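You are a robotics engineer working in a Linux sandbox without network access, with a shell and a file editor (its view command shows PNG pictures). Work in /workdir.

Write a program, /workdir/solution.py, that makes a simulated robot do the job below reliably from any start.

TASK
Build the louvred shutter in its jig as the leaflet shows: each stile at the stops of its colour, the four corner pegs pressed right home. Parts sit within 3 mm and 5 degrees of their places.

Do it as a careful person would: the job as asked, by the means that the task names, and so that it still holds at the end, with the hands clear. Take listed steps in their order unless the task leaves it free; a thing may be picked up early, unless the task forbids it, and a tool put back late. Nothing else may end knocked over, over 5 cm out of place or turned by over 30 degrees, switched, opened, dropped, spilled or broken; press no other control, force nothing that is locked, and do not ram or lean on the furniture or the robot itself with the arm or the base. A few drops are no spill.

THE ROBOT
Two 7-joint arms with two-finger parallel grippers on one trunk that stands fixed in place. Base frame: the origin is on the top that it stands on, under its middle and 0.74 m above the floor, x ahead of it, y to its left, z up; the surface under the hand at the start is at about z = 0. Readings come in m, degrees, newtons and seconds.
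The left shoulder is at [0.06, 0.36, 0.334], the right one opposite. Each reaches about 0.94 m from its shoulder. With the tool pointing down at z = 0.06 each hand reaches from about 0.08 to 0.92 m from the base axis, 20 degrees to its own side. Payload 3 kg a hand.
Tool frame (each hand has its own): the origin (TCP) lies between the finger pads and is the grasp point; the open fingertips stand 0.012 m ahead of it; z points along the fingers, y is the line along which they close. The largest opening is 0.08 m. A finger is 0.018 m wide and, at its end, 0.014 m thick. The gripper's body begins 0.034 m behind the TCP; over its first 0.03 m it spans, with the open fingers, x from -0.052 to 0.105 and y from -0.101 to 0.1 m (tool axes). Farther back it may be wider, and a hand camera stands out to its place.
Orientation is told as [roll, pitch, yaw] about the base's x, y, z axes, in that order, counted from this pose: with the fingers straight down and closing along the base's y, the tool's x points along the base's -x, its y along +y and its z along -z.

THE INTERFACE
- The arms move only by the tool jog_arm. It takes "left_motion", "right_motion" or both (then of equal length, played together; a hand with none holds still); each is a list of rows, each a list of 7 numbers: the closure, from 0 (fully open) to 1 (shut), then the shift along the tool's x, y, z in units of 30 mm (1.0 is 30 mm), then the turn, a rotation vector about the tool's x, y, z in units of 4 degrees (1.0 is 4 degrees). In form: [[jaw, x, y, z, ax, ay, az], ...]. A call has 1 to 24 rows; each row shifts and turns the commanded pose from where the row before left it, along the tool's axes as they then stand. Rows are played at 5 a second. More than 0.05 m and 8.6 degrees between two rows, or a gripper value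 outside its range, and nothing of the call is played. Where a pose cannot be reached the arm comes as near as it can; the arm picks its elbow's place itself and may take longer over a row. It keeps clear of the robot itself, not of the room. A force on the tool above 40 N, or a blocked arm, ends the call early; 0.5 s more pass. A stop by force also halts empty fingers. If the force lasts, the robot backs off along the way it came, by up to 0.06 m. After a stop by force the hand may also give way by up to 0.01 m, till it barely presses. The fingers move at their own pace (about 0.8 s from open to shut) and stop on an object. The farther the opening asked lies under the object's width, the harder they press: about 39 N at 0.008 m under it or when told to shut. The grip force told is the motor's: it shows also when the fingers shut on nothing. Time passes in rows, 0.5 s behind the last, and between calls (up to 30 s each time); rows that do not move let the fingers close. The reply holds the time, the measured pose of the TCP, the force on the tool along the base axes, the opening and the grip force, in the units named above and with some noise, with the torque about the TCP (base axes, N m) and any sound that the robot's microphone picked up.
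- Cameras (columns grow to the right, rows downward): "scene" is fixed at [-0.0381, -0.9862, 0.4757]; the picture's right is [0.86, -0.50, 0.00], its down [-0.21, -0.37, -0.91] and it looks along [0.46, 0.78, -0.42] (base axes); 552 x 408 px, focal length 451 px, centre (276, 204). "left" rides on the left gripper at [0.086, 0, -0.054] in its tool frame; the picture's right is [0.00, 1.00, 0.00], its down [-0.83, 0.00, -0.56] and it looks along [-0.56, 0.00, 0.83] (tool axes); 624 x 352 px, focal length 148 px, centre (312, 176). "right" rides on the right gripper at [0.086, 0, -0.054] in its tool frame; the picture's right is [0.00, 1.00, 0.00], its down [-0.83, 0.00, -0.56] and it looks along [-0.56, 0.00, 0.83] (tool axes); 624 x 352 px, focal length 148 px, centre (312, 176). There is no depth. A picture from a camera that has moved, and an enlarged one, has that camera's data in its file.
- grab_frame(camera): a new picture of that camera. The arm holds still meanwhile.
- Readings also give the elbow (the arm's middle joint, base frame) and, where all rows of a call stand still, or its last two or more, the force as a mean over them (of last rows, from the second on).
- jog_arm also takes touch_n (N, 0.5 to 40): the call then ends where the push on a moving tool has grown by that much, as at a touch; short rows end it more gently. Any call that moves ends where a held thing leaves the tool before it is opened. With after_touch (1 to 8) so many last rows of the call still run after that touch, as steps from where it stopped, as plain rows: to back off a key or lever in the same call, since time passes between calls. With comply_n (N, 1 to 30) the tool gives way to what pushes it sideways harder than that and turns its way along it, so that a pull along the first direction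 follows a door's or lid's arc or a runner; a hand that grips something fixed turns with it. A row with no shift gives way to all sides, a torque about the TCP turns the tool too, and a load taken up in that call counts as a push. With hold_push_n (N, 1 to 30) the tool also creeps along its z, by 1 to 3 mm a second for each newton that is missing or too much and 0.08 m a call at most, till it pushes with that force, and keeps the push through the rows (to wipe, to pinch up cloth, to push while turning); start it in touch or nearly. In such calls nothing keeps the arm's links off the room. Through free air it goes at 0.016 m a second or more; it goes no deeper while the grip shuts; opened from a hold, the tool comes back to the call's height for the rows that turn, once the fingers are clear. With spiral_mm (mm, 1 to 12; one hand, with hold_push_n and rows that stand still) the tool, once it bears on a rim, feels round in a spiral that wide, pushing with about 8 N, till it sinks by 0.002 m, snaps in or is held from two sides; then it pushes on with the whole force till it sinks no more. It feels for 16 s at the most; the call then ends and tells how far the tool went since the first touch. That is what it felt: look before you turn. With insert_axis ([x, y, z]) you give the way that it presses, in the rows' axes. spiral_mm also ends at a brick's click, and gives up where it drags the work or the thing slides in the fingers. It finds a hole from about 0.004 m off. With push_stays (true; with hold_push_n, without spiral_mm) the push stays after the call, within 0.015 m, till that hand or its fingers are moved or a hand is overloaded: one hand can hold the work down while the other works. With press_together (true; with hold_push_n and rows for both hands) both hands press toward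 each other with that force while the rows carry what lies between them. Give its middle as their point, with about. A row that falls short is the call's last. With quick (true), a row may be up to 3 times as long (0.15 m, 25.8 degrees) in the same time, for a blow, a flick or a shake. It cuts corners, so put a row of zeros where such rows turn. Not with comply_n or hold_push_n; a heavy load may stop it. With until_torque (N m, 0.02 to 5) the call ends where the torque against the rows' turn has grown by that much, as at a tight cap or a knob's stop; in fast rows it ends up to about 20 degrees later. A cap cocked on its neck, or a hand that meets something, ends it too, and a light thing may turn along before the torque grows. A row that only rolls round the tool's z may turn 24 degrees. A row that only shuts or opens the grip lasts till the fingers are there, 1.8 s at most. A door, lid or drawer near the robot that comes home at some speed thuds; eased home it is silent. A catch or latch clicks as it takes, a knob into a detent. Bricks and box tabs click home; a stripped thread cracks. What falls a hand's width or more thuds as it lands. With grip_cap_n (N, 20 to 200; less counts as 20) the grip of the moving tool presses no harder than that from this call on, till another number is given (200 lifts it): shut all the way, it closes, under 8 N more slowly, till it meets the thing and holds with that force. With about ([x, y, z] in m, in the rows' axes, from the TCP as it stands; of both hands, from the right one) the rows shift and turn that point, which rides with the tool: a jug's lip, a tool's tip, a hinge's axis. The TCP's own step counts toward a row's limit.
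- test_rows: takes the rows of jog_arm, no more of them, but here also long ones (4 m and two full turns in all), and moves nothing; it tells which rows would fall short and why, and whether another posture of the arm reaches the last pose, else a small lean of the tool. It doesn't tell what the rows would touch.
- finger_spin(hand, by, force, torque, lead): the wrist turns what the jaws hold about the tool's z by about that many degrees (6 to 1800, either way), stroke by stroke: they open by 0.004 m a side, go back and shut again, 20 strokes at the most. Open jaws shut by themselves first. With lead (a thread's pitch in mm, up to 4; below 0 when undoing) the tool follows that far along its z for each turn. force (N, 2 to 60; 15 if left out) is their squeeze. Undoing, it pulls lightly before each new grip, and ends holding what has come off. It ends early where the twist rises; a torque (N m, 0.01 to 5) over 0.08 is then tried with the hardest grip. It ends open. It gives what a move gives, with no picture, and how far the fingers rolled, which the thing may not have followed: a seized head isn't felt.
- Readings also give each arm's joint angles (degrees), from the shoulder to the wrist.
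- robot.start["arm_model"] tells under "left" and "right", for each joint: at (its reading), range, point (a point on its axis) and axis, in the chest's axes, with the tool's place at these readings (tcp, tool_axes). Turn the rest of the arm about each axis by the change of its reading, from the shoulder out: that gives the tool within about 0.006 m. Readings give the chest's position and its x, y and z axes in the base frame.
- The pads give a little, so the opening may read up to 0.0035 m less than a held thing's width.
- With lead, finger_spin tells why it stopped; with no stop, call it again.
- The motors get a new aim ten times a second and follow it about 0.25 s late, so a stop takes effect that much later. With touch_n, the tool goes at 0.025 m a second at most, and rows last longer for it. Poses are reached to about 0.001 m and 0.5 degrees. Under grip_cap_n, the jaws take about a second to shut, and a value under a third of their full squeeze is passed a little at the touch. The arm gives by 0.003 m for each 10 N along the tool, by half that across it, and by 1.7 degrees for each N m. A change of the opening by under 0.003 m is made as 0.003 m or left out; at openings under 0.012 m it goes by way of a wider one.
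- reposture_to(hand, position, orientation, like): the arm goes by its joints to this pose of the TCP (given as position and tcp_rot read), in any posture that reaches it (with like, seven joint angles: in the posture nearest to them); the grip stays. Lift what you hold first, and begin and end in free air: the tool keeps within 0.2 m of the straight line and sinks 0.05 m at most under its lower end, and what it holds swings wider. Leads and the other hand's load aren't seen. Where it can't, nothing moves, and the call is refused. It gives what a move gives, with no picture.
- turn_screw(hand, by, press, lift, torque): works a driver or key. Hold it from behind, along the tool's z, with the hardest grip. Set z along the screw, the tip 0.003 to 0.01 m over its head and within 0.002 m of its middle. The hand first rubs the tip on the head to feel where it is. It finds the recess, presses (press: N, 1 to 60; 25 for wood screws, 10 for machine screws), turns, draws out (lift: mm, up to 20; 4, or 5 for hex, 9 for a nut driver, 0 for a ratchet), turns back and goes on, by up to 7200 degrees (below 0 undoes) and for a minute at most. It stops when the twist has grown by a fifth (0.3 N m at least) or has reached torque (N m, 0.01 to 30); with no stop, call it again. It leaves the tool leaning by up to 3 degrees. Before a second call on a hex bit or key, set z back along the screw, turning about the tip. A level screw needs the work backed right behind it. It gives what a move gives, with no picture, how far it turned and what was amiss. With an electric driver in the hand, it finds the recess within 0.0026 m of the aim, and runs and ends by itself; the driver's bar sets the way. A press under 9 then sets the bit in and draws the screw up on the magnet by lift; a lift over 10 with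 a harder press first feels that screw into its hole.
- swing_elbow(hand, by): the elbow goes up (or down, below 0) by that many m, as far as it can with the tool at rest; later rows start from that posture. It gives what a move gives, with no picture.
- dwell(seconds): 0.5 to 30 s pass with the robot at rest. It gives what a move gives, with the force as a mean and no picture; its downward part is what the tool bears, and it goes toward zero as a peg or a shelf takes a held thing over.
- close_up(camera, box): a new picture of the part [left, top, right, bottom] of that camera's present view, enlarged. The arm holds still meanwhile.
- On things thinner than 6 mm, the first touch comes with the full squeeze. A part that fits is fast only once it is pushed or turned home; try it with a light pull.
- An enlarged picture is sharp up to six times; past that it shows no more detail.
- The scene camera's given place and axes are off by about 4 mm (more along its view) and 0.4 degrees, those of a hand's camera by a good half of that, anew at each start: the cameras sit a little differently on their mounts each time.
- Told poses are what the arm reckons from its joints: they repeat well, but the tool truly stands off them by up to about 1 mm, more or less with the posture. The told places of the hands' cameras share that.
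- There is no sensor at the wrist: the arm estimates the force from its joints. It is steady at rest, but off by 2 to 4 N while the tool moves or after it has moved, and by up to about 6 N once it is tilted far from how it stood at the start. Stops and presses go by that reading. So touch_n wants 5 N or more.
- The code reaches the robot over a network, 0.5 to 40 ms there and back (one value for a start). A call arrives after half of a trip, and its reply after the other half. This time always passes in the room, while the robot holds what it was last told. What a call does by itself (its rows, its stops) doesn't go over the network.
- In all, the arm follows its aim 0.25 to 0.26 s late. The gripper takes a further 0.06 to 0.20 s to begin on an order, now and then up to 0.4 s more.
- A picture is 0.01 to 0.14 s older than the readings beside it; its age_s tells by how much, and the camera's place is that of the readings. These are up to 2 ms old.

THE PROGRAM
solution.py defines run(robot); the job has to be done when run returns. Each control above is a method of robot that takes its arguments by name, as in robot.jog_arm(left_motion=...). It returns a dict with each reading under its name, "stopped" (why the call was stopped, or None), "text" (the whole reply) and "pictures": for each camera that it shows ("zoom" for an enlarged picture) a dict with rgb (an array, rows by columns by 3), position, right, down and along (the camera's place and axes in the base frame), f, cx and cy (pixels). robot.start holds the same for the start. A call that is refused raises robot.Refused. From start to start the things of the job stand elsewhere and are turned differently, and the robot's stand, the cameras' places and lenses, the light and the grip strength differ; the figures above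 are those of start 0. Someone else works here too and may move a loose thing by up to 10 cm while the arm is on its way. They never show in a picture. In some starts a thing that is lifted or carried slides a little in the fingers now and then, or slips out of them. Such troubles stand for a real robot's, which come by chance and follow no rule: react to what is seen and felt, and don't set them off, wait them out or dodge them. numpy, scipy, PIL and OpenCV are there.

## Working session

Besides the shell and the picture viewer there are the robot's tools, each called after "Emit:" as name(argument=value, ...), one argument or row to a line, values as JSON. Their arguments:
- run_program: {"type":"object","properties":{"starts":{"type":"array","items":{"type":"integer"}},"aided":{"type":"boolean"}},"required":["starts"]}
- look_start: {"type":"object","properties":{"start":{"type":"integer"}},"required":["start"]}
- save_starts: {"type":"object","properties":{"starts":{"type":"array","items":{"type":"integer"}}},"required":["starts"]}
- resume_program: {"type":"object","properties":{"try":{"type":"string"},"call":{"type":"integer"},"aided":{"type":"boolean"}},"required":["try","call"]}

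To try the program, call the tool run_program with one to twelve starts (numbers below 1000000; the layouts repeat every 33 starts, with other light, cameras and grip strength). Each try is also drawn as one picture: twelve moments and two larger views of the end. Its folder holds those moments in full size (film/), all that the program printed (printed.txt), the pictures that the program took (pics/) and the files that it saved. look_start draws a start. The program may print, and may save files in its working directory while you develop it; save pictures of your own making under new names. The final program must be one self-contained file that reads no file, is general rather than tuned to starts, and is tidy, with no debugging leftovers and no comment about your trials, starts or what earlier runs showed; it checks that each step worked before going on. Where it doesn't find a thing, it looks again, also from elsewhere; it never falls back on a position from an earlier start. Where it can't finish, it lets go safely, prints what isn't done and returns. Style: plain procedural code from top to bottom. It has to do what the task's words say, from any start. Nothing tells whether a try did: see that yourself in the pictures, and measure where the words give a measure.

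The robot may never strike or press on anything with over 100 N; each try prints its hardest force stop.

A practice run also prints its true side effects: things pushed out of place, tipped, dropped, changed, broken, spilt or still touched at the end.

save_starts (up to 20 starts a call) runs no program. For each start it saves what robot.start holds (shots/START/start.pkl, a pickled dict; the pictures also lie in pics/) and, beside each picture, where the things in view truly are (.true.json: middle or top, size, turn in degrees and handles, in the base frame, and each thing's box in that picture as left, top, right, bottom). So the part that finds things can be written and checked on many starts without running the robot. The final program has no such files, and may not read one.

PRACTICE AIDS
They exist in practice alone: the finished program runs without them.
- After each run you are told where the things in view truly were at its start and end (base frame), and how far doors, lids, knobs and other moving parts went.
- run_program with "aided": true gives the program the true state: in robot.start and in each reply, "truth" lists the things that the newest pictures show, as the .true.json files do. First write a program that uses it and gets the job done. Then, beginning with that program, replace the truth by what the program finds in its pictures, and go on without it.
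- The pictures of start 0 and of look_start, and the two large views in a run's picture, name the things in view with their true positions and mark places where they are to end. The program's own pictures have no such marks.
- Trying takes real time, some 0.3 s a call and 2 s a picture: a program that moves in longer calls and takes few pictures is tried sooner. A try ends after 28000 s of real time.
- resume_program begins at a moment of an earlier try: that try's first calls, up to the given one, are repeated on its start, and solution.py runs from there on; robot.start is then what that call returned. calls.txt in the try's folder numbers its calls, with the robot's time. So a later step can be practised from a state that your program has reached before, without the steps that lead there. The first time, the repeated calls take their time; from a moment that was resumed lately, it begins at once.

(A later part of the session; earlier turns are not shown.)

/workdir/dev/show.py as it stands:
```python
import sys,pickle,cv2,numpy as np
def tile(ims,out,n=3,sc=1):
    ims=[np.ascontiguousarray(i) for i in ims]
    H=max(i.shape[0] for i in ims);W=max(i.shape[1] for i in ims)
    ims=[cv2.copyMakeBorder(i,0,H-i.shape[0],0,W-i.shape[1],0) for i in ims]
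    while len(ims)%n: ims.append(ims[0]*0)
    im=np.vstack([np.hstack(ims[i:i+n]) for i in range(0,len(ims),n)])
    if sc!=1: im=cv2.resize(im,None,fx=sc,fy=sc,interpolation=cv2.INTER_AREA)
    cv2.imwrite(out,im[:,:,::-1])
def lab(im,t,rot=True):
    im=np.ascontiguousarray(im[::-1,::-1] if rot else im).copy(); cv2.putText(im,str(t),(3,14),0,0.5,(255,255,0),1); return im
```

Emit:
run_program(
  starts=[19,5,6,17,22,25],
)

```text
start 19: the program ran to its end; ended at 1099 s after 631 calls; force stops 1, the hardest at 40 N; side effects: none; picture: runs/019_start19/film.png
truly, at the start (base frame, m): front shutter stile middle [0.378, 0.339, 0.018], turned 1.0 degrees; cover strip middle [0.303, 0.425, 0.005], turned 1.0 degrees; shutter rail middle [0.433, -0.309, 0.023], turned -1.0 degrees; back shutter stile middle [0.282, 0.25, 0.018], turned -2.0 degrees; cover strip middle [0.441, 0.543, 0.005], turned 22.0 degrees; shutter rail middle [0.694, -0.347, 0.023], turned 160.0 degrees; louvre slat middle [0.29, -0.213, 0.023], turned -90.0 degrees; louvre slat middle [0.29, -0.247, 0.023], turned -90.0 degrees; louvre slat middle [0.29, -0.281, 0.023], turned -90.0 degrees; louvre slat middle [0.29, -0.315, 0.023], turned -90.0 degrees; louvre slat middle [0.29, -0.349, 0.023], turned -90.0 degrees; louvre slat middle [0.29, -0.383, 0.023], turned -90.0 degrees; louvre slat middle [0.29, -0.417, 0.023], turned -90.0 degrees; corner peg middle [0.267, -0.485, 0.034], turned -90.0 degrees; corner peg middle [0.309, -0.485, 0.034], turned -90.0 degrees; corner peg middle [0.351, -0.485, 0.034], turned -90.0 degrees
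truly, at the end (base frame, m): front shutter stile middle [0.238, 0.03, 0.03], turned -90.0 degrees; cover strip middle [0.432, 0.03, 0.052], turned -90.0 degrees; shutter rail middle [0.335, 0.18, 0.035], turned 90.0 degrees; back shutter stile middle [0.432, 0.03, 0.03], turned -90.0 degrees; cover strip middle [0.238, 0.03, 0.052], turned -90.0 degrees; shutter rail middle [0.335, -0.12, 0.035], turned 90.0 degrees; louvre slat middle [0.335, 0.132, 0.032], turned -90.0 degrees; louvre slat middle [0.334, 0.1, 0.032], turned -90.0 degrees; louvre slat middle [0.335, 0.068, 0.032], turned -90.0 degrees; louvre slat middle [0.334, 0.036, 0.032], turned -90.0 degrees; louvre slat middle [0.334, 0.004, 0.032], turned -90.0 degrees; louvre slat middle [0.334, -0.028, 0.032], turned -90.0 degrees; louvre slat middle [0.334, -0.06, 0.032], turned -90.0 degrees; corner peg middle [0.238, -0.12, 0.045], turned 1.0 degrees; corner peg middle [0.432, 0.18, 0.045], turned 14.0 degrees; corner peg middle [0.432, -0.12, 0.044], turned -30.0 degrees

start 5: the program ran to its end; ended at 916 s after 537 calls; force stops 1, the hardest at 41 N; side effects: none; picture: runs/019_start5/film.png
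truly, at the start (base frame, m): front shutter stile middle [0.37, 0.345, 0.018], turned 0.0 degrees; cover strip middle [0.474, 0.467, 0.005], turned -1.0 degrees; shutter rail middle [0.432, -0.28, 0.023], turned 7.0 degrees; back shutter stile middle [0.346, 0.252, 0.018], turned 3.0 degrees; cover strip middle [0.207, 0.56, 0.005], turned 170.0 degrees; shutter rail middle [0.551, -0.287, 0.023], turned -3.0 degrees; louvre slat middle [0.29, -0.213, 0.023], turned -90.0 degrees; louvre slat middle [0.29, -0.247, 0.023], turned -90.0 degrees; louvre slat middle [0.29, -0.281, 0.023], turned -90.0 degrees; louvre slat middle [0.29, -0.315, 0.023], turned -90.0 degrees; louvre slat middle [0.29, -0.349, 0.023], turned -90.0 degrees; louvre slat middle [0.29, -0.383, 0.023], turned -90.0 degrees; louvre slat middle [0.29, -0.417, 0.023], turned -90.0 degrees; corner peg middle [0.267, -0.485, 0.034], turned -90.0 degrees; corner peg middle [0.309, -0.485, 0.034], turned -90.0 degrees; corner peg middle [0.351, -0.485, 0.034], turned -90.0 degrees
truly, at the end (base frame, m): front shutter stile middle [0.238, 0.03, 0.03], turned -90.0 degrees; cover strip middle [0.432, 0.03, 0.052], turned -90.0 degrees; shutter rail middle [0.335, 0.18, 0.035], turned 90.0 degrees; back shutter stile middle [0.432, 0.03, 0.03], turned -90.0 degrees; cover strip middle [0.239, 0.03, 0.052], turned 90.0 degrees; shutter rail middle [0.335, -0.12, 0.035], turned -90.0 degrees; louvre slat middle [0.334, 0.132, 0.032], turned 90.0 degrees; louvre slat middle [0.336, 0.1, 0.032], turned -90.0 degrees; louvre slat middle [0.335, 0.068, 0.032], turned -90.0 degrees; louvre slat middle [0.336, 0.036, 0.032], turned -90.0 degrees; louvre slat middle [0.334, 0.004, 0.032], turned -90.0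 degrees; louvre slat middle [0.335, -0.028, 0.032], turned -90.0 degrees; louvre slat middle [0.335, -0.06, 0.032], turned -90.0 degrees; corner peg middle [0.238, -0.119, 0.045], turned -2.0 degrees; corner peg middle [0.432, 0.18, 0.045], turned -1.0 degrees; corner peg middle [0.432, -0.12, 0.045], turned -26.0 degrees

start 6: the program ran to its end; ended at 1190 s after 672 calls; force stops 1, the hardest at 40 N; side effects: none; picture: runs/019_start6/film.png
truly, at the start (base frame, m): front shutter stile middle [0.438, 0.335, 0.018], turned -3.0 degrees; cover strip middle [0.49, 0.434, 0.005], turned 3.0 degrees; shutter rail middle [0.524, -0.453, 0.023], turned -11.0 degrees; back shutter stile middle [0.331, 0.253, 0.018], turned 4.0 degrees; cover strip middle [0.241, 0.545, 0.005], turned 170.0 degrees; shutter rail middle [0.532, -0.241, 0.023], turned -107.0 degrees; louvre slat middle [0.29, -0.213, 0.023], turned -90.0 degrees; louvre slat middle [0.29, -0.247, 0.023], turned -90.0 degrees; louvre slat middle [0.29, -0.281, 0.023], turned -90.0 degrees; louvre slat middle [0.29, -0.315, 0.023], turned -90.0 degrees; louvre slat middle [0.29, -0.349, 0.023], turned -90.0 degrees; louvre slat middle [0.29, -0.383, 0.023], turned -90.0 degrees; louvre slat middle [0.29, -0.417, 0.023], turned -90.0 degrees; corner peg middle [0.267, -0.485, 0.034], turned -90.0 degrees; corner peg middle [0.309, -0.485, 0.034], turned -90.0 degrees; corner peg middle [0.351, -0.485, 0.034], turned -90.0 degrees
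truly, at the end (base frame, m): front shutter stile middle [0.238, 0.03, 0.03], turned -90.0 degrees; cover strip middle [0.432, 0.03, 0.052], turned -90.0 degrees; shutter rail middle [0.335, -0.12, 0.035], turned -90.0 degrees; back shutter stile middle [0.432, 0.03, 0.03], turned -90.0 degrees; cover strip middle [0.238, 0.03, 0.052], turned 90.0 degrees; shutter rail middle [0.335, 0.18, 0.035], turned 90.0 degrees; louvre slat middle [0.336, 0.132, 0.032], turned 90.0 degrees; louvre slat middle [0.336, 0.1, 0.032], turned -90.0 degrees; louvre slat middle [0.335, 0.068, 0.032], turned -90.0 degrees; louvre slat middle [0.336, 0.036, 0.032], turned -90.0 degrees; louvre slat middle [0.334, 0.004, 0.032], turned -90.0 degrees; louvre slat middle [0.334, -0.028, 0.032], turned -90.0 degrees; louvre slat middle [0.336, -0.06, 0.032], turned 90.0 degrees; corner peg middle [0.238, -0.119, 0.045], turned -1.0 degrees; corner peg middle [0.433, 0.18, 0.045], turned -1.0 degrees; corner peg middle [0.432, -0.12, 0.045], turned -30.0 degrees

start 17: the program ran to its end; ended at 1791 s after 928 calls; force stops 2, the hardest at 40 N; side effects: none; picture: runs/019_start17/film.png
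truly, at the start (base frame, m): front shutter stile middle [0.349, 0.361, 0.018], turned -179.0 degrees; cover strip middle [0.315, 0.435, 0.005], turned 1.0 degrees; shutter rail middle [0.424, -0.287, 0.023], turned -3.0 degrees; back shutter stile middle [0.37, 0.268, 0.018], turned 1.0 degrees; cover strip middle [0.465, 0.574, 0.005], turned -19.0 degrees; shutter rail middle [0.617, -0.308, 0.023], turned 105.0 degrees; louvre slat middle [0.29, -0.213, 0.023], turned -90.0 degrees; louvre slat middle [0.29, -0.247, 0.023], turned -90.0 degrees; louvre slat middle [0.29, -0.281, 0.023], turned -90.0 degrees; louvre slat middle [0.29, -0.315, 0.023], turned -90.0 degrees; louvre slat middle [0.29, -0.349, 0.023], turned -90.0 degrees; louvre slat middle [0.29, -0.383, 0.023], turned -90.0 degrees; louvre slat middle [0.29, -0.417, 0.023], turned -90.0 degrees; corner peg middle [0.267, -0.485, 0.034], turned -90.0 degrees; corner peg middle [0.309, -0.485, 0.034], turned -90.0 degrees; corner peg middle [0.351, -0.485, 0.034], turned -90.0 degrees
truly, at the end (base frame, m): front shutter stile middle [0.238, 0.03, 0.03], turned -90.0 degrees; cover strip middle [0.432, 0.03, 0.052], turned -90.0 degrees; shutter rail middle [0.335, 0.18, 0.035], turned 90.0 degrees; back shutter stile middle [0.432, 0.03, 0.03], turned -90.0 degrees; cover strip middle [0.238, 0.03, 0.052], turned -90.0 degrees; shutter rail middle [0.335, -0.12, 0.035], turned -90.0 degrees; louvre slat middle [0.335, 0.132, 0.032], turned -90.0 degrees; louvre slat middle [0.335, 0.1, 0.032], turned -90.0 degrees; louvre slat middle [0.336, 0.068, 0.032], turned 90.0 degrees; louvre slat middle [0.335, 0.036, 0.032], turned -90.0 degrees; louvre slat middle [0.335, 0.004, 0.032], turned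 -90.0 degrees; louvre slat middle [0.335, -0.028, 0.032], turned -90.0 degrees; louvre slat middle [0.335, -0.06, 0.032], turned -90.0 degrees; corner peg middle [0.239, -0.12, 0.045], turned 0.0 degrees; corner peg middle [0.433, 0.18, 0.045], turned -1.0 degrees; corner peg middle [0.432, -0.12, 0.045], turned -29.0 degrees

start 22: the program ran to its end; ended at 988 s after 561 calls; force stops 0; side effects: none; picture: runs/019_start22/film.png
truly, at the start (base frame, m): front shutter stile middle [0.308, 0.335, 0.018], turned 1.0 degrees; cover strip middle [0.421, 0.413, 0.005], turned -8.0 degrees; shutter rail middle [0.39, -0.58, 0.023], turned 75.0 degrees; back shutter stile middle [0.333, 0.265, 0.018], turned -2.0 degrees; cover strip middle [0.252, 0.571, 0.005], turned -22.0 degrees; shutter rail middle [0.565, -0.361, 0.023], turned -127.0 degrees; louvre slat middle [0.29, -0.213, 0.023], turned -90.0 degrees; louvre slat middle [0.29, -0.247, 0.023], turned -90.0 degrees; louvre slat middle [0.29, -0.281, 0.023], turned -90.0 degrees; louvre slat middle [0.29, -0.315, 0.023], turned -90.0 degrees; louvre slat middle [0.29, -0.349, 0.023], turned -90.0 degrees; louvre slat middle [0.29, -0.383, 0.023], turned -90.0 degrees; louvre slat middle [0.29, -0.417, 0.023], turned -90.0 degrees; corner peg middle [0.309, -0.485, 0.034], turned -90.0 degrees; corner peg middle [0.351, -0.485, 0.034], turned -90.0 degrees; shutter leaflet middle [0.656, 0.014, 0.133], turned -90.0 degrees
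truly, at the end (base frame, m): front shutter stile middle [0.238, 0.03, 0.03], turned -90.0 degrees; cover strip middle [0.432, 0.03, 0.052], turned -90.0 degrees; shutter rail middle [0.335, -0.12, 0.035], turned 90.0 degrees; back shutter stile middle [0.432, 0.03, 0.03], turned -90.0 degrees; cover strip middle [0.239, 0.03, 0.052], turned -90.0 degrees; shutter rail middle [0.335, 0.18, 0.035], turned 90.0 degrees; louvre slat middle [0.335, 0.132, 0.032], turned 90.0 degrees; louvre slat middle [0.335, 0.1, 0.032], turned -90.0 degrees; louvre slat middle [0.336, 0.068, 0.032], turned -90.0 degrees; louvre slat middle [0.335, 0.036, 0.032], turned -90.0 degrees; louvre slat middle [0.335, 0.004, 0.032], turned -90.0 degrees; louvre slat middle [0.335, -0.028, 0.032], turned -90.0 degrees; louvre slat middle [0.335, -0.06, 0.032], turned -90.0 degrees; corner peg middle [0.238, -0.12, 0.045], turned 0.0 degrees; corner peg middle [0.432, 0.18, 0.045], turned -1.0 degrees; corner peg middle [0.432, -0.12, 0.045], turned -28.0 degrees

start 25: the program ran to its end; ended at 921 s after 543 calls; force stops 0; side effects: none; picture: runs/019_start25/film.png
truly, at the start (base frame, m): front shutter stile middle [0.38, 0.351, 0.018], turned 1.0 degrees; cover strip middle [0.295, 0.432, 0.005], turned -4.0 degrees; shutter rail middle [0.427, -0.293, 0.023], turned 6.0 degrees; back shutter stile middle [0.271, 0.269, 0.018], turned -5.0 degrees; cover strip middle [0.239, 0.522, 0.005], turned 172.0 degrees; shutter rail middle [0.642, -0.282, 0.023], turned 48.0 degrees; louvre slat middle [0.29, -0.213, 0.023], turned -90.0 degrees; louvre slat middle [0.29, -0.247, 0.023], turned -90.0 degrees; louvre slat middle [0.29, -0.281, 0.023], turned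 -90.0 degrees; louvre slat middle [0.29, -0.315, 0.023], turned -90.0 degrees; louvre slat middle [0.29, -0.349, 0.023], turned -90.0 degrees; louvre slat middle [0.29, -0.383, 0.023], turned -90.0 degrees; louvre slat middle [0.29, -0.417, 0.023], turned -90.0 degrees; corner peg middle [0.393, -0.485, 0.034], turned -90.0 degrees; shutter leaflet middle [0.654, 0.085, 0.133], turned -90.0 degrees
truly, at the end (base frame, m): front shutter stile middle [0.238, 0.03, 0.03], turned -90.0 degrees; cover strip middle [0.432, 0.03, 0.052], turned -90.0 degrees; shutter rail middle [0.335, 0.18, 0.035], turned 90.0 degrees; back shutter stile middle [0.432, 0.03, 0.03], turned -90.0 degrees; cover strip middle [0.238, 0.03, 0.052], turned 90.0 degrees; shutter rail middle [0.335, -0.12, 0.035], turned 90.0 degrees; louvre slat middle [0.336, 0.132, 0.032], turned 90.0 degrees; louvre slat middle [0.334, 0.1, 0.032], turned -90.0 degrees; louvre slat middle [0.335, 0.068, 0.032], turned -90.0 degrees; louvre slat middle [0.335, 0.036, 0.032], turned -90.0 degrees; louvre slat middle [0.335, 0.004, 0.032], turned -90.0 degrees; louvre slat middle [0.335, -0.028, 0.032], turned -90.0 degrees; louvre slat middle [0.335, -0.06, 0.032], turned -90.0 degrees; corner peg middle [0.238, -0.12, 0.045], turned -2.0 degrees; corner peg middle [0.432, 0.18, 0.045], turned -3.0 degrees; corner peg middle [0.432, -0.12, 0.045], turned -31.0 degrees
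```

```bash
cd /workdir && python3 dev/sum2.py 019; grep -h "passed its limit" runs/019*/out.txt | cut -c1-220; grep -c snap runs/019*/out.txt; grep -h END runs/019*/out.txt
```

```text
== runs/019_start17
  [6]@242 p DROP@253 placeX@253 f57(297 -300 24 92 0 173|0.95) f58(301 -271 23 88 -0 -7|0.89) p choose_gripX@283 f66(299 -299 24 94 -0 173|0.99) f67(300 -300 24 92 0 173|0.86) p choose_gripX@321 f72(308 -270 24 -90 -1 173|0.99) f73(308 -269 22 -82 -0 173|0.78) p TF@358:the arm fell short  f75(305 -299 25 94 -0 172|1.00) f76(305 -299 25 97 -0 172|0.83) p choose_gripX@397 f83(306 -300 24 90 -0 173|0.99) f84(310 -270 22 88 0 -7|0.86) p choose_gripX@436 f87(307 -300 24 91 0 173|0.98) f88(307 -301 24 93 -0 173|0.80) p DROP@470 f94(388 -232 10 87 -4 91|0.88) f95(388 -233 10 89 -4 91|0.71) p pickX@508  OK
  [7]@611 DROP@626 pickX@626 f127(289 -314 7 1 0 -0|0.98) f128(289 -315 6 0 0 -0|0.67) p OK
  [11]@729 pickX@733 40N@746 pickX@746 p OK
  [14]@840 p 40N@870 OK
== runs/019_start19
  [0]@106 pickX@110 p OK
  [4]@222 pickX@225 f65(290 -213 6 -0 0 0|0.77) f66(290 -213 7 0 0 -0|0.57) p OK
  [12]@433 p 40N@456 OK
  [13]@464 p DROP@477 placeX@477 f123(393 -360 3 -91 -89 -41|0.93) f124(393 -360 4 98 -89 130|0.93) p p OK
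== runs/019_start22
  [1]@106 p placeX@120 f55(300 335 0 1 0 0|0.80) f56(300 335 0 0 0 0|0.77) p OK
== runs/019_start25
== runs/019_start5
  [3]@157 pickX@160 p OK
  [16]@509 p 40N@535 OK
== runs/019_start6
  [3]@220 p DROP@232 placeX@232 f62(506 -366 -1 -0 -0 64|0.93) f63(506 -366 -1 -0 -0 64|0.94) p OK
  [10]@402 p DROP@413 placeX@413 f110(382 -194 4 89 -0 178|0.97) f111(381 -194 4 90 0 178|0.61) choose_gripX@430 f112(424 -166 4 -90 -0 177|0.97) f113(424 -165 4 -90 0 177|0.79) p p OK
  [13]@555 p 40N@584 OK
746 1450s    play l 4 [359.1 359.3 13.3 0.0 6.0 0.4] err (0.3 0.4 -0.0 -0.1 -0.0 -0.1) F [0.7, 0.2, 0.2] o 38.5  stopped in row 1 (left hand): the force on the tool passed its limit at 40 N (the readings 
870 1677s    play r 4 [236.9 181.1 77.7 0.2 0.0 71.7] err (1.1 1.2 9.5 0.2 -0.2 -0.0) F [-0.2, -1.8, 1.0] o 0.0  stopped in row 4 (right hand): the force on the tool passed its limit at 40 N (the reading 
456 742s    play l 6 [239.6 30.4 69.0 -0.1 0.0 -89.9] err (-2.2 -0.2 0.3 0.2 0.1 0.1) F [-1.7, -0.6, -0.2] o 35.4  stopped in row 5 (left hand): the force on the tool passed its limit at 40 N (the readings 
535 909s    play r 4 [238.3 -118.6 80.5 0.2 6.2 53.5] err (1.6 0.9 6.8 0.2 -0.1 0.0) F [2.0, -3.6, 6.6] o 6.2  stopped in row 3 (right hand): the force on the tool passed its limit at 41 N (the reading 
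584 1017s    play r 4 [432.5 180.0 77.4 0.0 -0.4 55.2] err (1.4 0.7 10.4 0.2 0.2 0.0) F [0.6, -1.3, 0.7] o 0.0  stopped in row 4 (right hand): the force on the tool passed its limit at 40 N (the reading 
runs/019_start17/out.txt:4
runs/019_start19/out.txt:4
runs/019_start22/out.txt:4
runs/019_start25/out.txt:4
runs/019_start5/out.txt:4
runs/019_start6/out.txt:4
928 1791s  END cpu 185
631 1099s  END cpu 112
561 988s  END cpu 91
543 921s  END cpu 60
537 916s  END cpu 60
672 1190s  END cpu 169
```

```bash
cd /workdir && cat > dev/o.sh <<'E'
# sh dev/o.sh RUN from to [width]
awk -v a=$2 -v b=$3 '$1>=a && $1<=b' runs/$1/out.txt | grep -v "unwind" | sed -E 's/^([0-9]+) [0-9]+s +/\1 /; s/-0\.0/0/g; s/\.0\b//g; s/stopped in row/row/; s/\((left|right) hand\)//; s/the force on the tool passed its limit/LIMIT/; s/\(the read.*//' | cut -c1-${4:-170}
E
sh dev/o.sh 019_start17 270 290; echo; sh dev/o.sh 019_start17 729 748; echo;  sh dev/o.sh 019_start19 445 460
```

```text
271 play l 34 [223.8 -275.8 70.3 0 29.9 -7.3] err (-1.7 -0.2 1.4 -0.3 -0.1 -0.1) F [-0.6, 1.9, -3.2] o 41.8   q[49 50 25 89  8 60 56]
273 fit#59 flat slat [272, 273] [299.7 -270.7 23.9 88 0.1 -7.2] d (-1.5 -0.1 1 0 0.2 0) sup 1.00
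274 play l 7 [222.4 -276 57.6 0 30.1 -7.2] err (-1.6 -0.1 1.7 -0.3 -0.3 -0.2) F [-0.6, 0.9, -1.4] o 41.8 {'touch_n': 12}  
277 settled (-0.1 0.1 -0.8 -0.1 0.2 -0.1)
278 play l 20 [222.4 -276 33.6 0 30.1 -7.2] err (0.2 -0.6 4 -0.1 0.2 -0.2) F [-0.6, 0.3, -0.8] o 41.8 {'touch_n': 6} row 18 : TOUCH 
279 play l 4 [222.6 -276.6 37.6 -0.2 30.3 -7.5] err (0 0.1 0 0.4 -0.3 -0.1) F [-0.4, 1.3, -1.4] o 29   
280 play l 11 [222.7 -276.6 87.6 -0.2 30.3 -7.5] err (-0.8 0.1 0.5 0.4 -0.3 -0.1) F [-0.9, 1.8, -3.9] o 29   
280 <pick True
281 play l 17 [305.8 -19.5 206.2 -45 20 0] err (-0.9 0.1 1.7 0.4 0 0.2) F [0.4, -4.1, -1.8] o 29   q[  2 -10  45 152  87  47 -14]
283 fit#60 flat slat [282, 283] [373.8 15.7 196.7 47.4 -11.4 29.3] d (-1.5 5.5 5.6 3.1 -8.8 8.2) sup 0.54
283 fit#61 flat slat [282, 283] [373.6 11.5 192.3 48.2 -4.8 23.3] d (1.7 2.6 1.4 0.8 -2.6 2.3) sup 0.54
283 fit#62 flat slat [282, 283] [377.3 8.5 187.6 48.4 1.3 18.1] d (-1.5 -3.1 -3.6 -1.2 3.2 -2.9) sup 0.42
283 fit#63 flat slat [282, 283] [370.1 8.6 190.3 48.4 -2 21.1] d (1.8 1 -0.5 -0.1 0.1 0.1) sup 0.27
283 fit#64 flat slat [282, 283] [383.2 13.5 190.9 48.4 -2.1 21] d (0.9 0.6 -0.5 0 0 0) sup 0.27
283 fit#65 flat slat [282, 283] [375.1 10.7 190.8 48.4 -2.4 21.3] d (0.7 -3.9 -5.3 -1.1 3.2 -3) sup 0.88
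283 >choose_grip slat[375.1 10.7 190.8 48.4 -2.4 21.3] [0 46.7 20.1 35 0 0]
283 <choose_grip None
283 >put_back  left slat[375.1 10.7 190.8 48.4 -2.4 21.3] [301.2 -270.6 22.9 88 -0.1 -7.3]
284 play l 17 [224.4 -275.8 116.8 -2 30.4 -8.5] err (-0.3 0.3 0.4 0.2 0 0.2) F [0.1, 2.3, -2.4] o 29   q[46 46 29 90  8 62 57]
287 settled (0.5 0.5 -0.1 -0.2 -0.3 0.1)
289 play l 39 [224.4 -275.8 12 -2 30.4 -8.5] err (0.5 0.6 26 -0.2 -0.3 0.1) F [0.3, 1.5, -0.3] o 29 {'touch_n': 8} row 6 : TOUCH 
289 <put_back None
290 play l 4 [224.9 -275.2 38 -2.2 30.1 -8.5] err (0 -0.1 0 0 0 0) F [0.1, 1.3, -0.8] o 36   

729 fit#154 blue stile [728, 729] [432.5 31.1 12 0 0.1 -90] d (0.8 0.2 0 0 0 0) sup 0.67
729 fit#155 red stile [728, 729] [238.2 31.1 12.1 -0.1 0.1 -90] d (0.4 0.2 -0.1 0 0 0) sup 0.62
729 fit#156 louvre [728, 729] [335.4 -50.8 20.9 35.1 0 0] d (0 -0.6 0.9 0 0 0) sup 1.00
729 <sits True
729 <install True
729 >install  11
729 >choose_grip cover strip[314.5 435.6 -0.1 0 0 0.9] [97 0 47 0 0 -90]
729 <choose_grip <left,[0 0 14.7 0 18 0],[0 0 0 0 0 0]>
729 >pick  left cover strip[314.5 435.6 -0.1 0 0 0.9] [0 0 14.7 0 18 0]
730 play r 18 [420 -520 320 0 15 0] err (-0.7 -0.7 -0.4 -0.1 -0.1 0) F [0.9, -0.5, 0.1] o 79.9   q[ 21 -23 -39 137 -18  77  -7]
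731 play l 12 [314.5 435.6 70 0 18 0.9] err (-0.5 0.5 1 0.2 0 -0.3) F [0.2, 1.4, 0.2] o 47.6   
733 fit#157 cover strip [732, 733] [314.5 434.8 -0.1 0 0 2.2] d (0 -0.9 0 0 0 1.3) sup 0.02
733 fit#158 cover strip [732, 733] [307 437.4 -0.1 0 0 0.3] d (0 1.9 0 0 0 -0.6) sup 0.01
733 fit#159 cover strip [732, 733] [320.7 437.4 -0.1 0 0 -0.3] d (-1.3 1.6 0 0 0 -1.3) sup 0.01
733 fit#160 cover strip [732, 733] [299.6 434.2 -0.1 0 0 2.2] d (0 -1.2 0 0 0 1.3) sup 0.02
733 fit#161 cover strip [732, 733] [329.6 434.7 -0.1 0 0 1] d (0 -1.2 0 0 0 0.1) sup 0.00
733 <pick False
734 play l 9 [326.9 435.8 108 0 18 0.9] err (-0.6 0.9 0.4 0.2 0 -0.3) F [-3, 0.2, -2.7] o 47.6   
734 >search  cover strip[314.5 435.6 -0.1 0 0 0.9]
734 >survey  <<left,0.3145,0.4356>,<left,0.3945,0.3356>,<left,0.3200,0.4000>,<left,0.4600,0.4200>,<right,0.3000,-0.3800>,<right,0.5500,-0.3800>>
735 play l 10 [393.7 435.3 307.9 0 34 0] err (-0.7 -0.1 0.7 -0.1 0.2 -0.1) F [-0.7, 2, -2.8] o 79.6   
737 fit#162 cover strip [737] [358.6 359.9 -0.5 0 0 0.4] d (1.1 -0.7 -0.5 0 0 0.4) sup 0.87
737 <survey None
737 <search None
737 >choose_grip cover strip[358.6 359.9 -0.5 0 0 0.4] [97 0 47 0 0 -90]
737 <choose_grip <left,[0 0 13.9 0 6 0],[0 0 0 0 0 0]>
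737 >pick  left cover strip[358.6 359.9 -0.5 0 0 0.4] [0 0 13.9 0 6 0]
738 play l 11 [358.6 359.9 70 0 6 0.4] err (-0.9 0.5 0.9 0 0.1 -0.1) F [-0.1, 0.6, 0.2] o 47.6   
740 fit#163 cover strip [739, 740] [359.1 359.3 -0.6 0 0 0.4] d (0.5 -0.6 -0.1 0 0 0) sup 1.00
741 play l 12 [359.1 359.3 34.3 0 6 0.4] err (-1 0.6 0.5 0 0.1 -0.1) F [-0.2, 0.4, 1] o 47.6 {'touch_n': 12}  
744 settled (-0.1 -0.2 -0.4 0 0.1 -0.1)
745 play l 9 [359.1 359.3 13.3 0 6 0.4] err (0.1 0.3 0.4 0 0.1 -0.1) F [0.5, 0.6, 1.1] o 47.6 {'touch_n': 12}  
746 play l 4 [359.1 359.3 13.3 0 6 0.4] err (0.3 0.4 0 -0.1 0 -0.1) F [0.7, 0.2, 0.2] o 38.5  row 1 : LIMIT at 40 N 
746 <pick False
747 play l 4 [359.4 359.7 13.3 -0.1 6 0.3] err (0.1 0 0 0 0 0) F [0.7, 0.6, 0.4] o 45.5   
748 play l 9 [363.6 359.8 53.1 -0.1 6 0.3] err (-0.9 -0.2 -0.2 0 0 0) F [0.2, 0.4, -1.6] o 45.5   
748 >search  cover strip[359.1 359.3 -0.6 0 0 0.4]
748 >survey  <<left,0.3591,0.3593>,<left,0.4391,0.2593>,<left,0.3200,0.4000>,<left,0.4600,0.4200>,<right,0.3000,-0.3800>,<right,0.5500,-0.3800>>

445 play l 46 [237.6 30.4 91.7 -0.1 -0.1 -89.9] err (-0.7 0.6 1.4 -0.2 0.4 0.2) F [-0.5, 0.5, 0.9] o 35.4   q[ 52   3  10 161   0  16 -28]
447 fit#120 cover strip [446, 447] [236.5 30.4 79.2 -0.4 -0.3 -89.7] d (-0.3 0 -0.1 -0.1 0 0) sup 0.98
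448 play l 6 [237.6 30.4 76.8 -0.1 0 -89.9] err (-0.8 0.3 1.7 0.2 0.1 0.2) F [-1.5, 0.7, 0.5] o 35.4   
452 settled (0.2 0.5 0.7 0.2 0.1 0.1)
453 play l 10 [237.6 30.4 59.8 -0.1 0 -89.9] err (0.5 0.6 10.7 0.1 0 0.1) F [-2.1, -0.8, 0.2] o 35.4 {'touch_n': 8} row 5 : TOUCH 
454 play l 6 [237.6 28.4 69 -0.1 0 -89.9] err (-0.5 0.6 0 0.1 0.1 0) F [0.5, 2.4, 1.4] o 35.4   
456 play l 6 [239.6 30.4 69 -0.1 0 -89.9] err (-2.2 -0.2 0.3 0.2 0.1 0.1) F [-1.7, -0.6, -0.2] o 35.4  row 5 : LIMIT at 40 N 
459 play l 8 [236.9 30.4 59.8 -0.1 0 -89.9] err (0.5 0.1 0.8 -0.2 -0.3 -0.1) F [0.8, 2.7, 3] o 35.4 {'touch_n': 8}  
460 play l 4 [236.9 30.4 59.8 -0.1 0 -89.9] err (0.5 0.1 0.5 -0.1 -0.3 -0.1) F [-1.7, -0.5, 1.9] o 42.3   
```

```bash
cd /workdir && sh dev/o.sh 019_start22 114 121 150; echo; sh dev/o.sh 019_start17 862 872 150; echo; sh dev/o.sh 019_start5 527 536 150; cat dev/base.py; cat dev/ed.py; cat dev/drop.py
```

```text
114 play l 9 [322.2 334.8 32.1 0 18 0.4] err (0.8 -0.2 0.7 -0.3 -0.1 -0.3) F [1.7, 0.7, 2.2] o 47.6 {'touch_n': 12}  
115 play l 4 [322.2 334.8 32.1 0 18 0.4] err (0.8 -0.2 0.7 -0.4 -0.1 -0.3) F [1.7, 0.3, 2.3] o 35.9   
116 play l 11 [322.2 334.8 82.2 0 18 0.4] err (0.5 -0.3 -0.1 -0.4 -0.1 -0.3) F [0.5, 0.8, -4.6] o 35.9   
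116 <pick True
116 >place  left red stile[307.4 334.4 49.2 0 0 0.4] [-97 0 12 0 0 -90] [0 0 0 0 0 0]
118 play l 25 [237.6 15 110.8 -0.4 17.9 -90.6] err (-0.5 -0.1 1 -0.2 -0.8 -2.3) F [7.1, 2.6, -1.5] o 37.8   q[ 49   6  16 148 -15  43 -16]
120 fit#30 red stile [119, 120] [238.9 31.6 79.2 0.6 2.1 -93.3] d (0.8 1.6 0.4 2.3 0 -0.8) sup 0.14
120 fit#31 red stile [119, 120] [239.9 42.9 80.5 0.4 5.6 -94.7] d (1.4 5.4 1.6 5.8 0 -2.2) sup 0.25
120 fit#32 red stile [119, 120] [238.2 24.7 77.2 0.7 -1.4 -92.8] d (0.4 2.2 -1.7 -1.1 0.1 -0.3) sup 0.06
120 fit#33 red stile [119, 120] [239.9 43.6 79.9 0.4 6.5 -94.7] d (1.1 -1.4 1.1 6.7 0 -2.2) sup 0.27
120 fit#34 red stile [119, 120] [237.8 13.7 77.8 0.8 -2.5 -92.8] d (0.3 -1.3 -1.1 -2.3 0.1 -0.4) sup 0.19
120 fit#35 red stile [119, 120] [238.4 27.6 76.9 0.7 -2.7 -92.9] d (0.4 0.5 -0.8 2.5 -0.1 -0.5) sup 0.14
120 fit#36 red stile [119, 120] [238.9 36.8 76.8 0.7 -3.5 -92.8] d (0.6 2.2 -0.2 1.7 -0.1 -0.4) sup 0.23
120 fit#37 red stile [119, 120] [238.2 24 77.3 0.7 -2.9 -93] d (0.5 4.3 -1 2.3 -0.1 -0.5) sup 0.06
120 fit#38 red stile [119, 120] [239.5 45.4 76.3 0.7 -2.9 -92.7] d (0.9 3.4 0 2.3 0 -0.3) sup 0.15
120 fit#39 red stile [119, 120] [237.7 13.9 77.7 0.7 -1.6 -92.7] d (0.4 1.7 -1.3 3.6 -0.1 -0.2) sup 0.11
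120 fit#40 red stile [119, 120] [238.8 37 77.2 0.4 9.3 -94.9] d (0.6 4.1 -3.1 4.5 0.1 -2.5) sup 0.24
120 fit#41 red stile [119, 120] [239.6 45.2 78.5 0.3 9 -94.9] d (1.1 4.9 -2.4 4.2 0.2 -2.5) sup 0.20
120 fit#42 red stile [119, 120] [238.2 29.2 75.5 0.4 10.2 -94.8] d (0.2 3.8 -4.2 5.4 0.1 -2.3) sup 0.08
120 fit#43 red stile [119, 120] [239.1 45.4 83 0.5 5.5 -95.3] d (0.2 -2.4 1.4 0.7 0.2 -2.9) sup 0.17
120 fit#44 red stile [119, 120] [237.9 21.4 72.6 0.4 10.6 -94.7] d (0.2 3.4 -6.4 5.8 0 -2.2) sup 0.06
120 fit#45 red stile [119, 120] [238.4 27.5 76.8 0.7 -2.8 -93] d (0.5 3.4 0.1 7.4 -0.3 -0.5) sup 0.14
120 fit#46 red stile [119, 120] [238.9 36.6 76.7 0.7 -3.8 -92.8] d (0.7 5.1 1.3 6.4 -0.3 -0.3) sup 0.25
120 fit#47 red stile [119, 120] [238.1 23.8 77.3 0.7 -3.3 -92.9] d (0.6 7 -0.7 6.9 -0.3 -0.4) sup 0.09
120 fit#48 red stile [119, 120] [239.2 41.4 76.7 0.7 -3.6 -92.8] d (0.6 2.5 2.7 6.6 -0.3 -0.3) sup 0.15
120 fit#49 red stile [119, 120] [237.6 10.5 77.9 0.7 -8.1 -92.4] d (0.4 1.1 -1.5 2.1 -0.1 0.1) sup 0.05
120 fit#50 red stile [119, 120] [239 37.5 76.5 0.4 10.1 -94.7] d (0.6 2 -5.5 0.4 0.4 -2.3) sup 0.27
120 fit#51 red stile [119, 120] [238.9 43.7 80.7 0.4 7.3 -95.4] d (0.2 0.8 -2.6 -2.5 0.6 -2.9) sup 0.17
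120 fit#52 red stile [119, 120] [238.2 29.2 75.4 0.4 10.2 -94.7] d (0.2 1.1 -5.3 0.4 0.4 -2.3) sup 0.08
120 fit#53 red stile [119, 120] [239.7 45.9 78 0.4 10 -94.8] d (0.7 -4.4 -6.6 0.2 0.4 -2.4) sup 0.30
120 fit#54 red stile [119, 120] [237.6 20.9 73.6 0.5 10.3 -94.7] d (-0.2 0.1 -5.8 0.5 0.3 -2.3) sup 0.09
120 <place False
120 >put_back  left red stile[238.2 30 78.9 0.8 -0.2 -92.4] [307.2 334.8 0.2 0 0 0.4]
121 play l 24 [322.5 335 113.1 -0.4 17.9 0] err (0.2 -0.3 0.2 0 0 -0.3) F [1.2, 0.1, -1.5] o 35.9   q[ 21 -12 -18 168  -3  40   6]

862 play r 7 [237.9 180.8 127.4 0 0 71.8] err (-0.1 0.1 -0.3 -0.4 -0.2 -0.1) F [0, -1.1, 0.4] o 0   
863 play r 6 [237.9 180.8 112.4 0 0 71.8] err (-0.3 0.1 -0.8 -0.5 -0.2 -0.1) F [-0.8, -0.6, 0.1] o 0   
864 settled (-0.1 0 0.3 -0.1 0.3 -0.1)
865 play r 19 [237.9 180.8 82.4 0 0 71.8] err (-0.7 0.8 10.3 0.1 0.2 -0.1) F [0.1, -0.7, -1.3] o 0 {'touch_n': 8} row 15 : TOUCH 
866 play r 4 [237.1 181.6 89.7 0.2 0 71.7] err (0.6 0 2.9 0.2 -0.1 0) F [-0.1, -2.2, 6.1] o 0   
867 play r 4 [237.1 181.6 86.7 0.2 0 71.7] err (0.6 0.6 5.8 0.3 -0.2 0) F [0.3, -1.9, 10.1] o 0   
868 play r 4 [237 181.5 83.7 0.2 0 71.7] err (1 0.8 7.6 0.3 -0.2 0) F [0.2, -2.9, 14.3] o 0   
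869 play r 4 [237 181.4 80.7 0.2 0 71.7] err (1.4 0.8 10 0.3 -0.2 0) F [-0.7, -5.3, 20.7] o 0   
870 TEXT heard: snap
870 play r 4 [236.9 181.1 77.7 0.2 0 71.7] err (1.1 1.2 9.5 0.2 -0.2 0) F [-0.2, -1.8, 1] o 0  row 4 : LIMIT at 40 N 
871 play r 10 [237.9 180.8 127.4 0 0 71.8] err (-0.1 0.1 0.2 0.3 0 -0.1) F [0.1, 0.4, 0.8] o 0   
871 <press_peg True
871 <install True
871 >install  15
871 >choose_grip peg[393 -484.5 4 0 0 0] [97 -150 15 0 0 0]
871 <choose_grip <right,[0 0 61 0 0 0],[0 0 0 0 0 60]>
871 >pick  right peg[393 -484.5 4 0 0 0] [0 0 61 0 0 0]

527 play r 4 [239.2 -120.1 83.5 0.2 22.3 89.8] err (0 0 0 0 0 0) F [2.1, -0.5, 0.4] o 13.8   
528 play r 9 [239.4 -104.9 120.5 0.2 22.3 89.8] err (0 0.3 0.3 0 0 0) F [1.9, -1.9, -2.6] o 13.8   
528 <place True
528 >press_peg  right [-97 -150 15 0 0 0]
529 play r 10 [238.8 -118.6 126.7 0 6 53.5] err (0.1 -0.5 0.4 0 0.3 0) F [0.6, -0.2, -2] o 0   
530 play r 6 [238.8 -118.6 111.7 0 6 53.5] err (0.2 -0.3 0 0 0.3 0) F [1.3, -0.7, -1.2] o 0   
530 settled (0.2 -0.3 0 0 0.3 0)
531 play r 19 [238.8 -118.6 81.7 0 6 53.5] err (-0.2 0.2 10.8 0 0.3 0) F [1.6, -0.6, -2] o 0 {'touch_n': 8} row 14 : TOUCH 
532 play r 4 [238.6 -118.4 89.5 0.2 6.2 53.5] err (0.9 0.1 2.5 0.2 -0.1 0) F [0.9, -0.7, 3.9] o 0   
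533 play r 4 [238.6 -118.4 86.5 0.2 6.2 53.5] err (0.9 0.5 5.2 0.2 -0.2 0) F [0.1, -1.6, 12.2] o 0   
534 play r 4 [238.5 -118.5 83.5 0.2 6.2 53.5] err (1.1 0.6 7.1 0.2 -0.2 0) F [-1.4, -2.7, 17.6] o 0   
535 TEXT heard: snap
535 play r 4 [238.3 -118.6 80.5 0.2 6.2 53.5] err (1.6 0.9 6.8 0.2 -0.1 0) F [2, -3.6, 6.6] o 6.2  row 3 : LIMIT at 41 N 
536 play r 9 [238.8 -118.6 126.7 0 6 53.5] err (-0.3 0 0.1 0.1 0.2 0) F [1.3, -0.6, -3.4] o 0   
536 <press_peg True
536 <install True
import os;os.environ['OPENBLAS_NUM_THREADS']='1'
import cv2,numpy as np,pickle,time,json
from scipy.spatial.transform import Rotation
np.set_printoptions(precision=2,suppress=True,linewidth=170)
exec(open('dev/show.py').read())
import glob
for _f in sorted(glob.glob('src/*.py')): exec(compile(open(_f).read(),_f,'exec'))
MOUNT.update(left=np.eye(4),right=np.eye(4))
def six(T): return np.r_[T[:3,3]*1000,Rotation.from_matrix(T[:3,:3]).as_euler('xyz',degrees=True)]
def mkview(z):
    T=np.eye(4);T[:3,:3]=Rotation.from_matrix(np.c_[z['right'],z['down'],z['along']]).as_matrix();T[:3,3]=z['position']
    tool=np.eye(4);tool[:3,3],tool[:3,:3]=z['tool']
    return dict(told=T,hand=z['hand'],f=z['f'],centre=np.array([z['cx'],z['cy']])-0.5,image=cv2.GaussianBlur(z['rgb'].astype(np.float32),(0,0),0.7),tool=tool,opening=z['opening'],tag=z['tag'])
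def draw(view,items,solids=(),k=1):
    im=cv2.resize(view['image'].clip(0,255).astype(np.uint8),None,fx=k,fy=k,interpolation=cv2.INTER_CUBIC)
    for model,pose in items:
        P=apply(pose,model['points']);s=in_sight(view,P,placed(model['solids'],pose)+list(solids))
        for u,v in (project(view,P[s])+0.5)*k-0.5: cv2.circle(im,(int(u*16),int(v*16)),14,(0,255,255),-1,cv2.LINE_AA,4)
    return im
def load(s,run='006'): return [mkview(z) for z in pickle.load(open(f'runs/{run}_start{s}/log.pkl','rb'))]
def loadrun(d):
    L=pickle.load(open(glob.glob(f'runs/{d}/log.pkl')[0],'rb'))
    for n,v in L['state'].items():
        g=globals()[n]; g.clear(); (g.update if isinstance(g,dict) else g.extend)(v)
    return L
def getview(L,i): v=dict(L['views'][i]);v['image']=np.float32(cv2.imdecode(v['image'],1));return v
import glob
def rep(a,b,cnt=1):
    fs=[f for f in glob.glob('/workdir/src/*.py')+['/workdir/dev/hooks.py'] if a in open(f).read()]
    n=sum(open(f).read().count(a) for f in fs)
    assert n==cnt,(n,a)
    for f in fs:
        s=open(f).read();open(f,'w').write(s.replace(a,b))
def fn(name,new):
    import re
    for f in sorted(glob.glob('/workdir/src/*.py')):
        s=open(f).read();m=re.search(r'^def %s\(.*?(?=^\S|\Z)'%name,s.replace('\ndef %s('%name,'\ndef %s('%name),re.S|re.M) if ('def %s('%name) in s else None
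        if m:
            i=m.start();m2=re.search(r'^\S',s[i+3:].split('\n',1)[1],re.M)
            j=len(s) if not m2 else i+3+len(s[i+3:].split('\n',1)[0])+1+m2.start()
            open(f,'w').write(s[:i]+(new.strip('\n')+'\n\n\n' if new.strip() else '')+s[j:]);return
    raise KeyError(name)

# ======== forced drops (practice only)
import random
_DROP = dict(n=None, done=set(), seat=None); _KINDS = ('blue stile', 'red stile', 'rail', 'slat', 'cover strip', 'peg'); _PROB = dict(slat=1.0, peg=1.0)
_jog = _R.__getattr__
def _ga(s, n):
    f = _jog(s, n)
    if n != 'jog_arm': return f
    def g(**k):
        key = [a for a in k if a.endswith('_motion')][0]; hand = key[:-7]; rows = k[key]
        if _DROP['n'] is None or not holds(hand): return f(**k)
        if len(rows) <= _DROP['n']: _DROP['n'] -= len(rows); return f(**k)
        n, _DROP['n'] = _DROP['n'], None
        jaw = 1 - max(0.014, SPAN[hand] + 0.006) / WIDE
        rows = rows[:n] + [[jaw] + r[1:] for r in (rows + [[0] * 7] * 3)[n:n + 3]]
        _P('NOTE forced drop'); f(**{key: rows[:24]}); r = dict(f(**{key: [[1.0] + [0] * 6] * 3})); r['stopped'] = 'forced'; return r
    return g
_R.__getattr__ = _ga
_install = install
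def install(robot, number):
    if number == 0: random.seed(float(NOW['left_position'][0]) + LENS['left']['f'])
    _DROP['n'] = random.randint(10, 22) if random.random() < _PROB.get(SEATS[number][0], 0.4) else None
    r = _install(robot, number)
    return r or SEATS[number][0] in ('slat', 'peg')
```

View /workdir/start0/pics/000_scene.png

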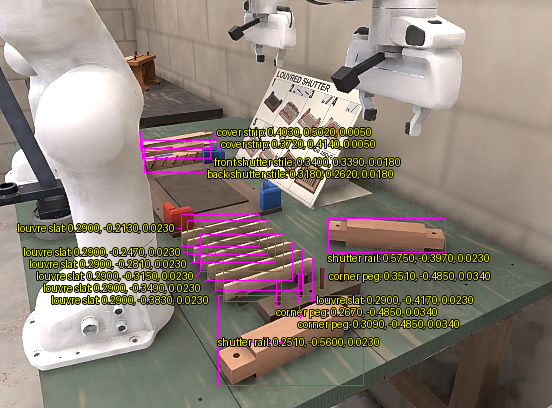

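```bash
cd /workdir && python3 dev/sf.py 019_start22 v119 v120; cat dev/sf.py
```

```text
# sf.py RUN f12 v30 ... : draw fits / views
exec(open('dev/base.py').read())
L=loadrun(sys.argv[1]);ims=[]
for a in sys.argv[2:]:
    if a[0]=='v': ims.append(lab(draw(getview(L,int(a[1:])),[]),a));continue
    ids,name,guess,spread,reaches,solids,T=L['fits'][int(a[1:])]
    for i in ids:
        v=getview(L,i);m=MODELS[name]
        if 'outline' in m: m=m['outline'](apply(inverse(T),camera(v)[:3,3]))
        ims.append(lab(draw(v,[(m,T)],solids),f'{a} v{i}'))
tile(ims,'v/a.png',min(3,len(ims)) if len(ims)!=4 else 2,1 if len(ims)<=4 else 0.8)
```

View /workdir/v/a.png

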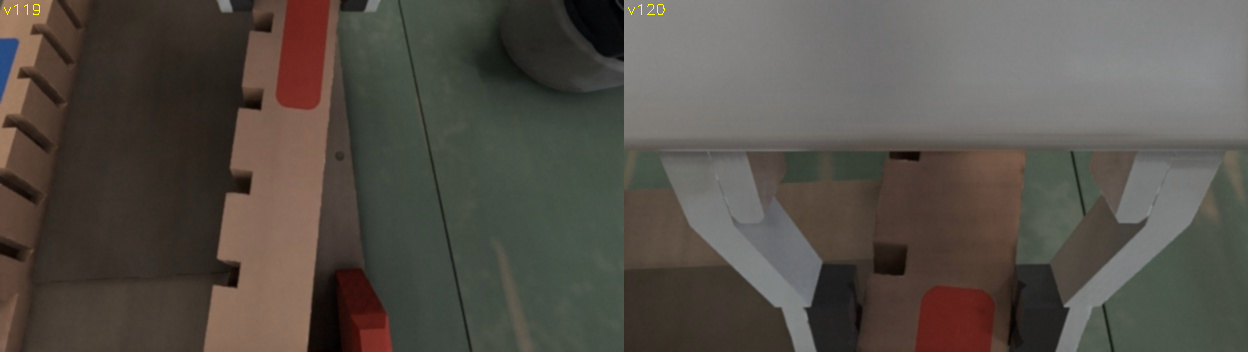

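```bash
cd /workdir && sh dev/o.sh 018_start20 251 266 120 | grep -i "fit\|spot"; python3 dev/sf.py 018_start20 f34 f29
```

```text
251 fit#45 blue stile [250, 251] [432.5 30.5 11.9 0 0 -90] d (0.8 0.5 -0.1 0 0 0) sup 0.91
251 fit#46 red stile [250, 251] [237.3 30.4 12.1 0 0 -90] d (-0.4 0.4 -0.1 0 0 0) sup 0.62
251 fit#47 louvre [250, 251] [334.9 44.1 21.6 35 -1 -0.7] d (0 -1 1.5 0 -1 -0.7) sup 0.31
251 >spot_fallen  right slat 0.3347 0.0447
261 fit#48 BEST of 0 [256, 259, 261] <None,0.0000>
261 <spot_fallen None
266 fit#48 slat [266] [441.4 384.8 8 0 0 0.5] d (0.2 0.1 0 0 0 0.5) sup 0.27
```

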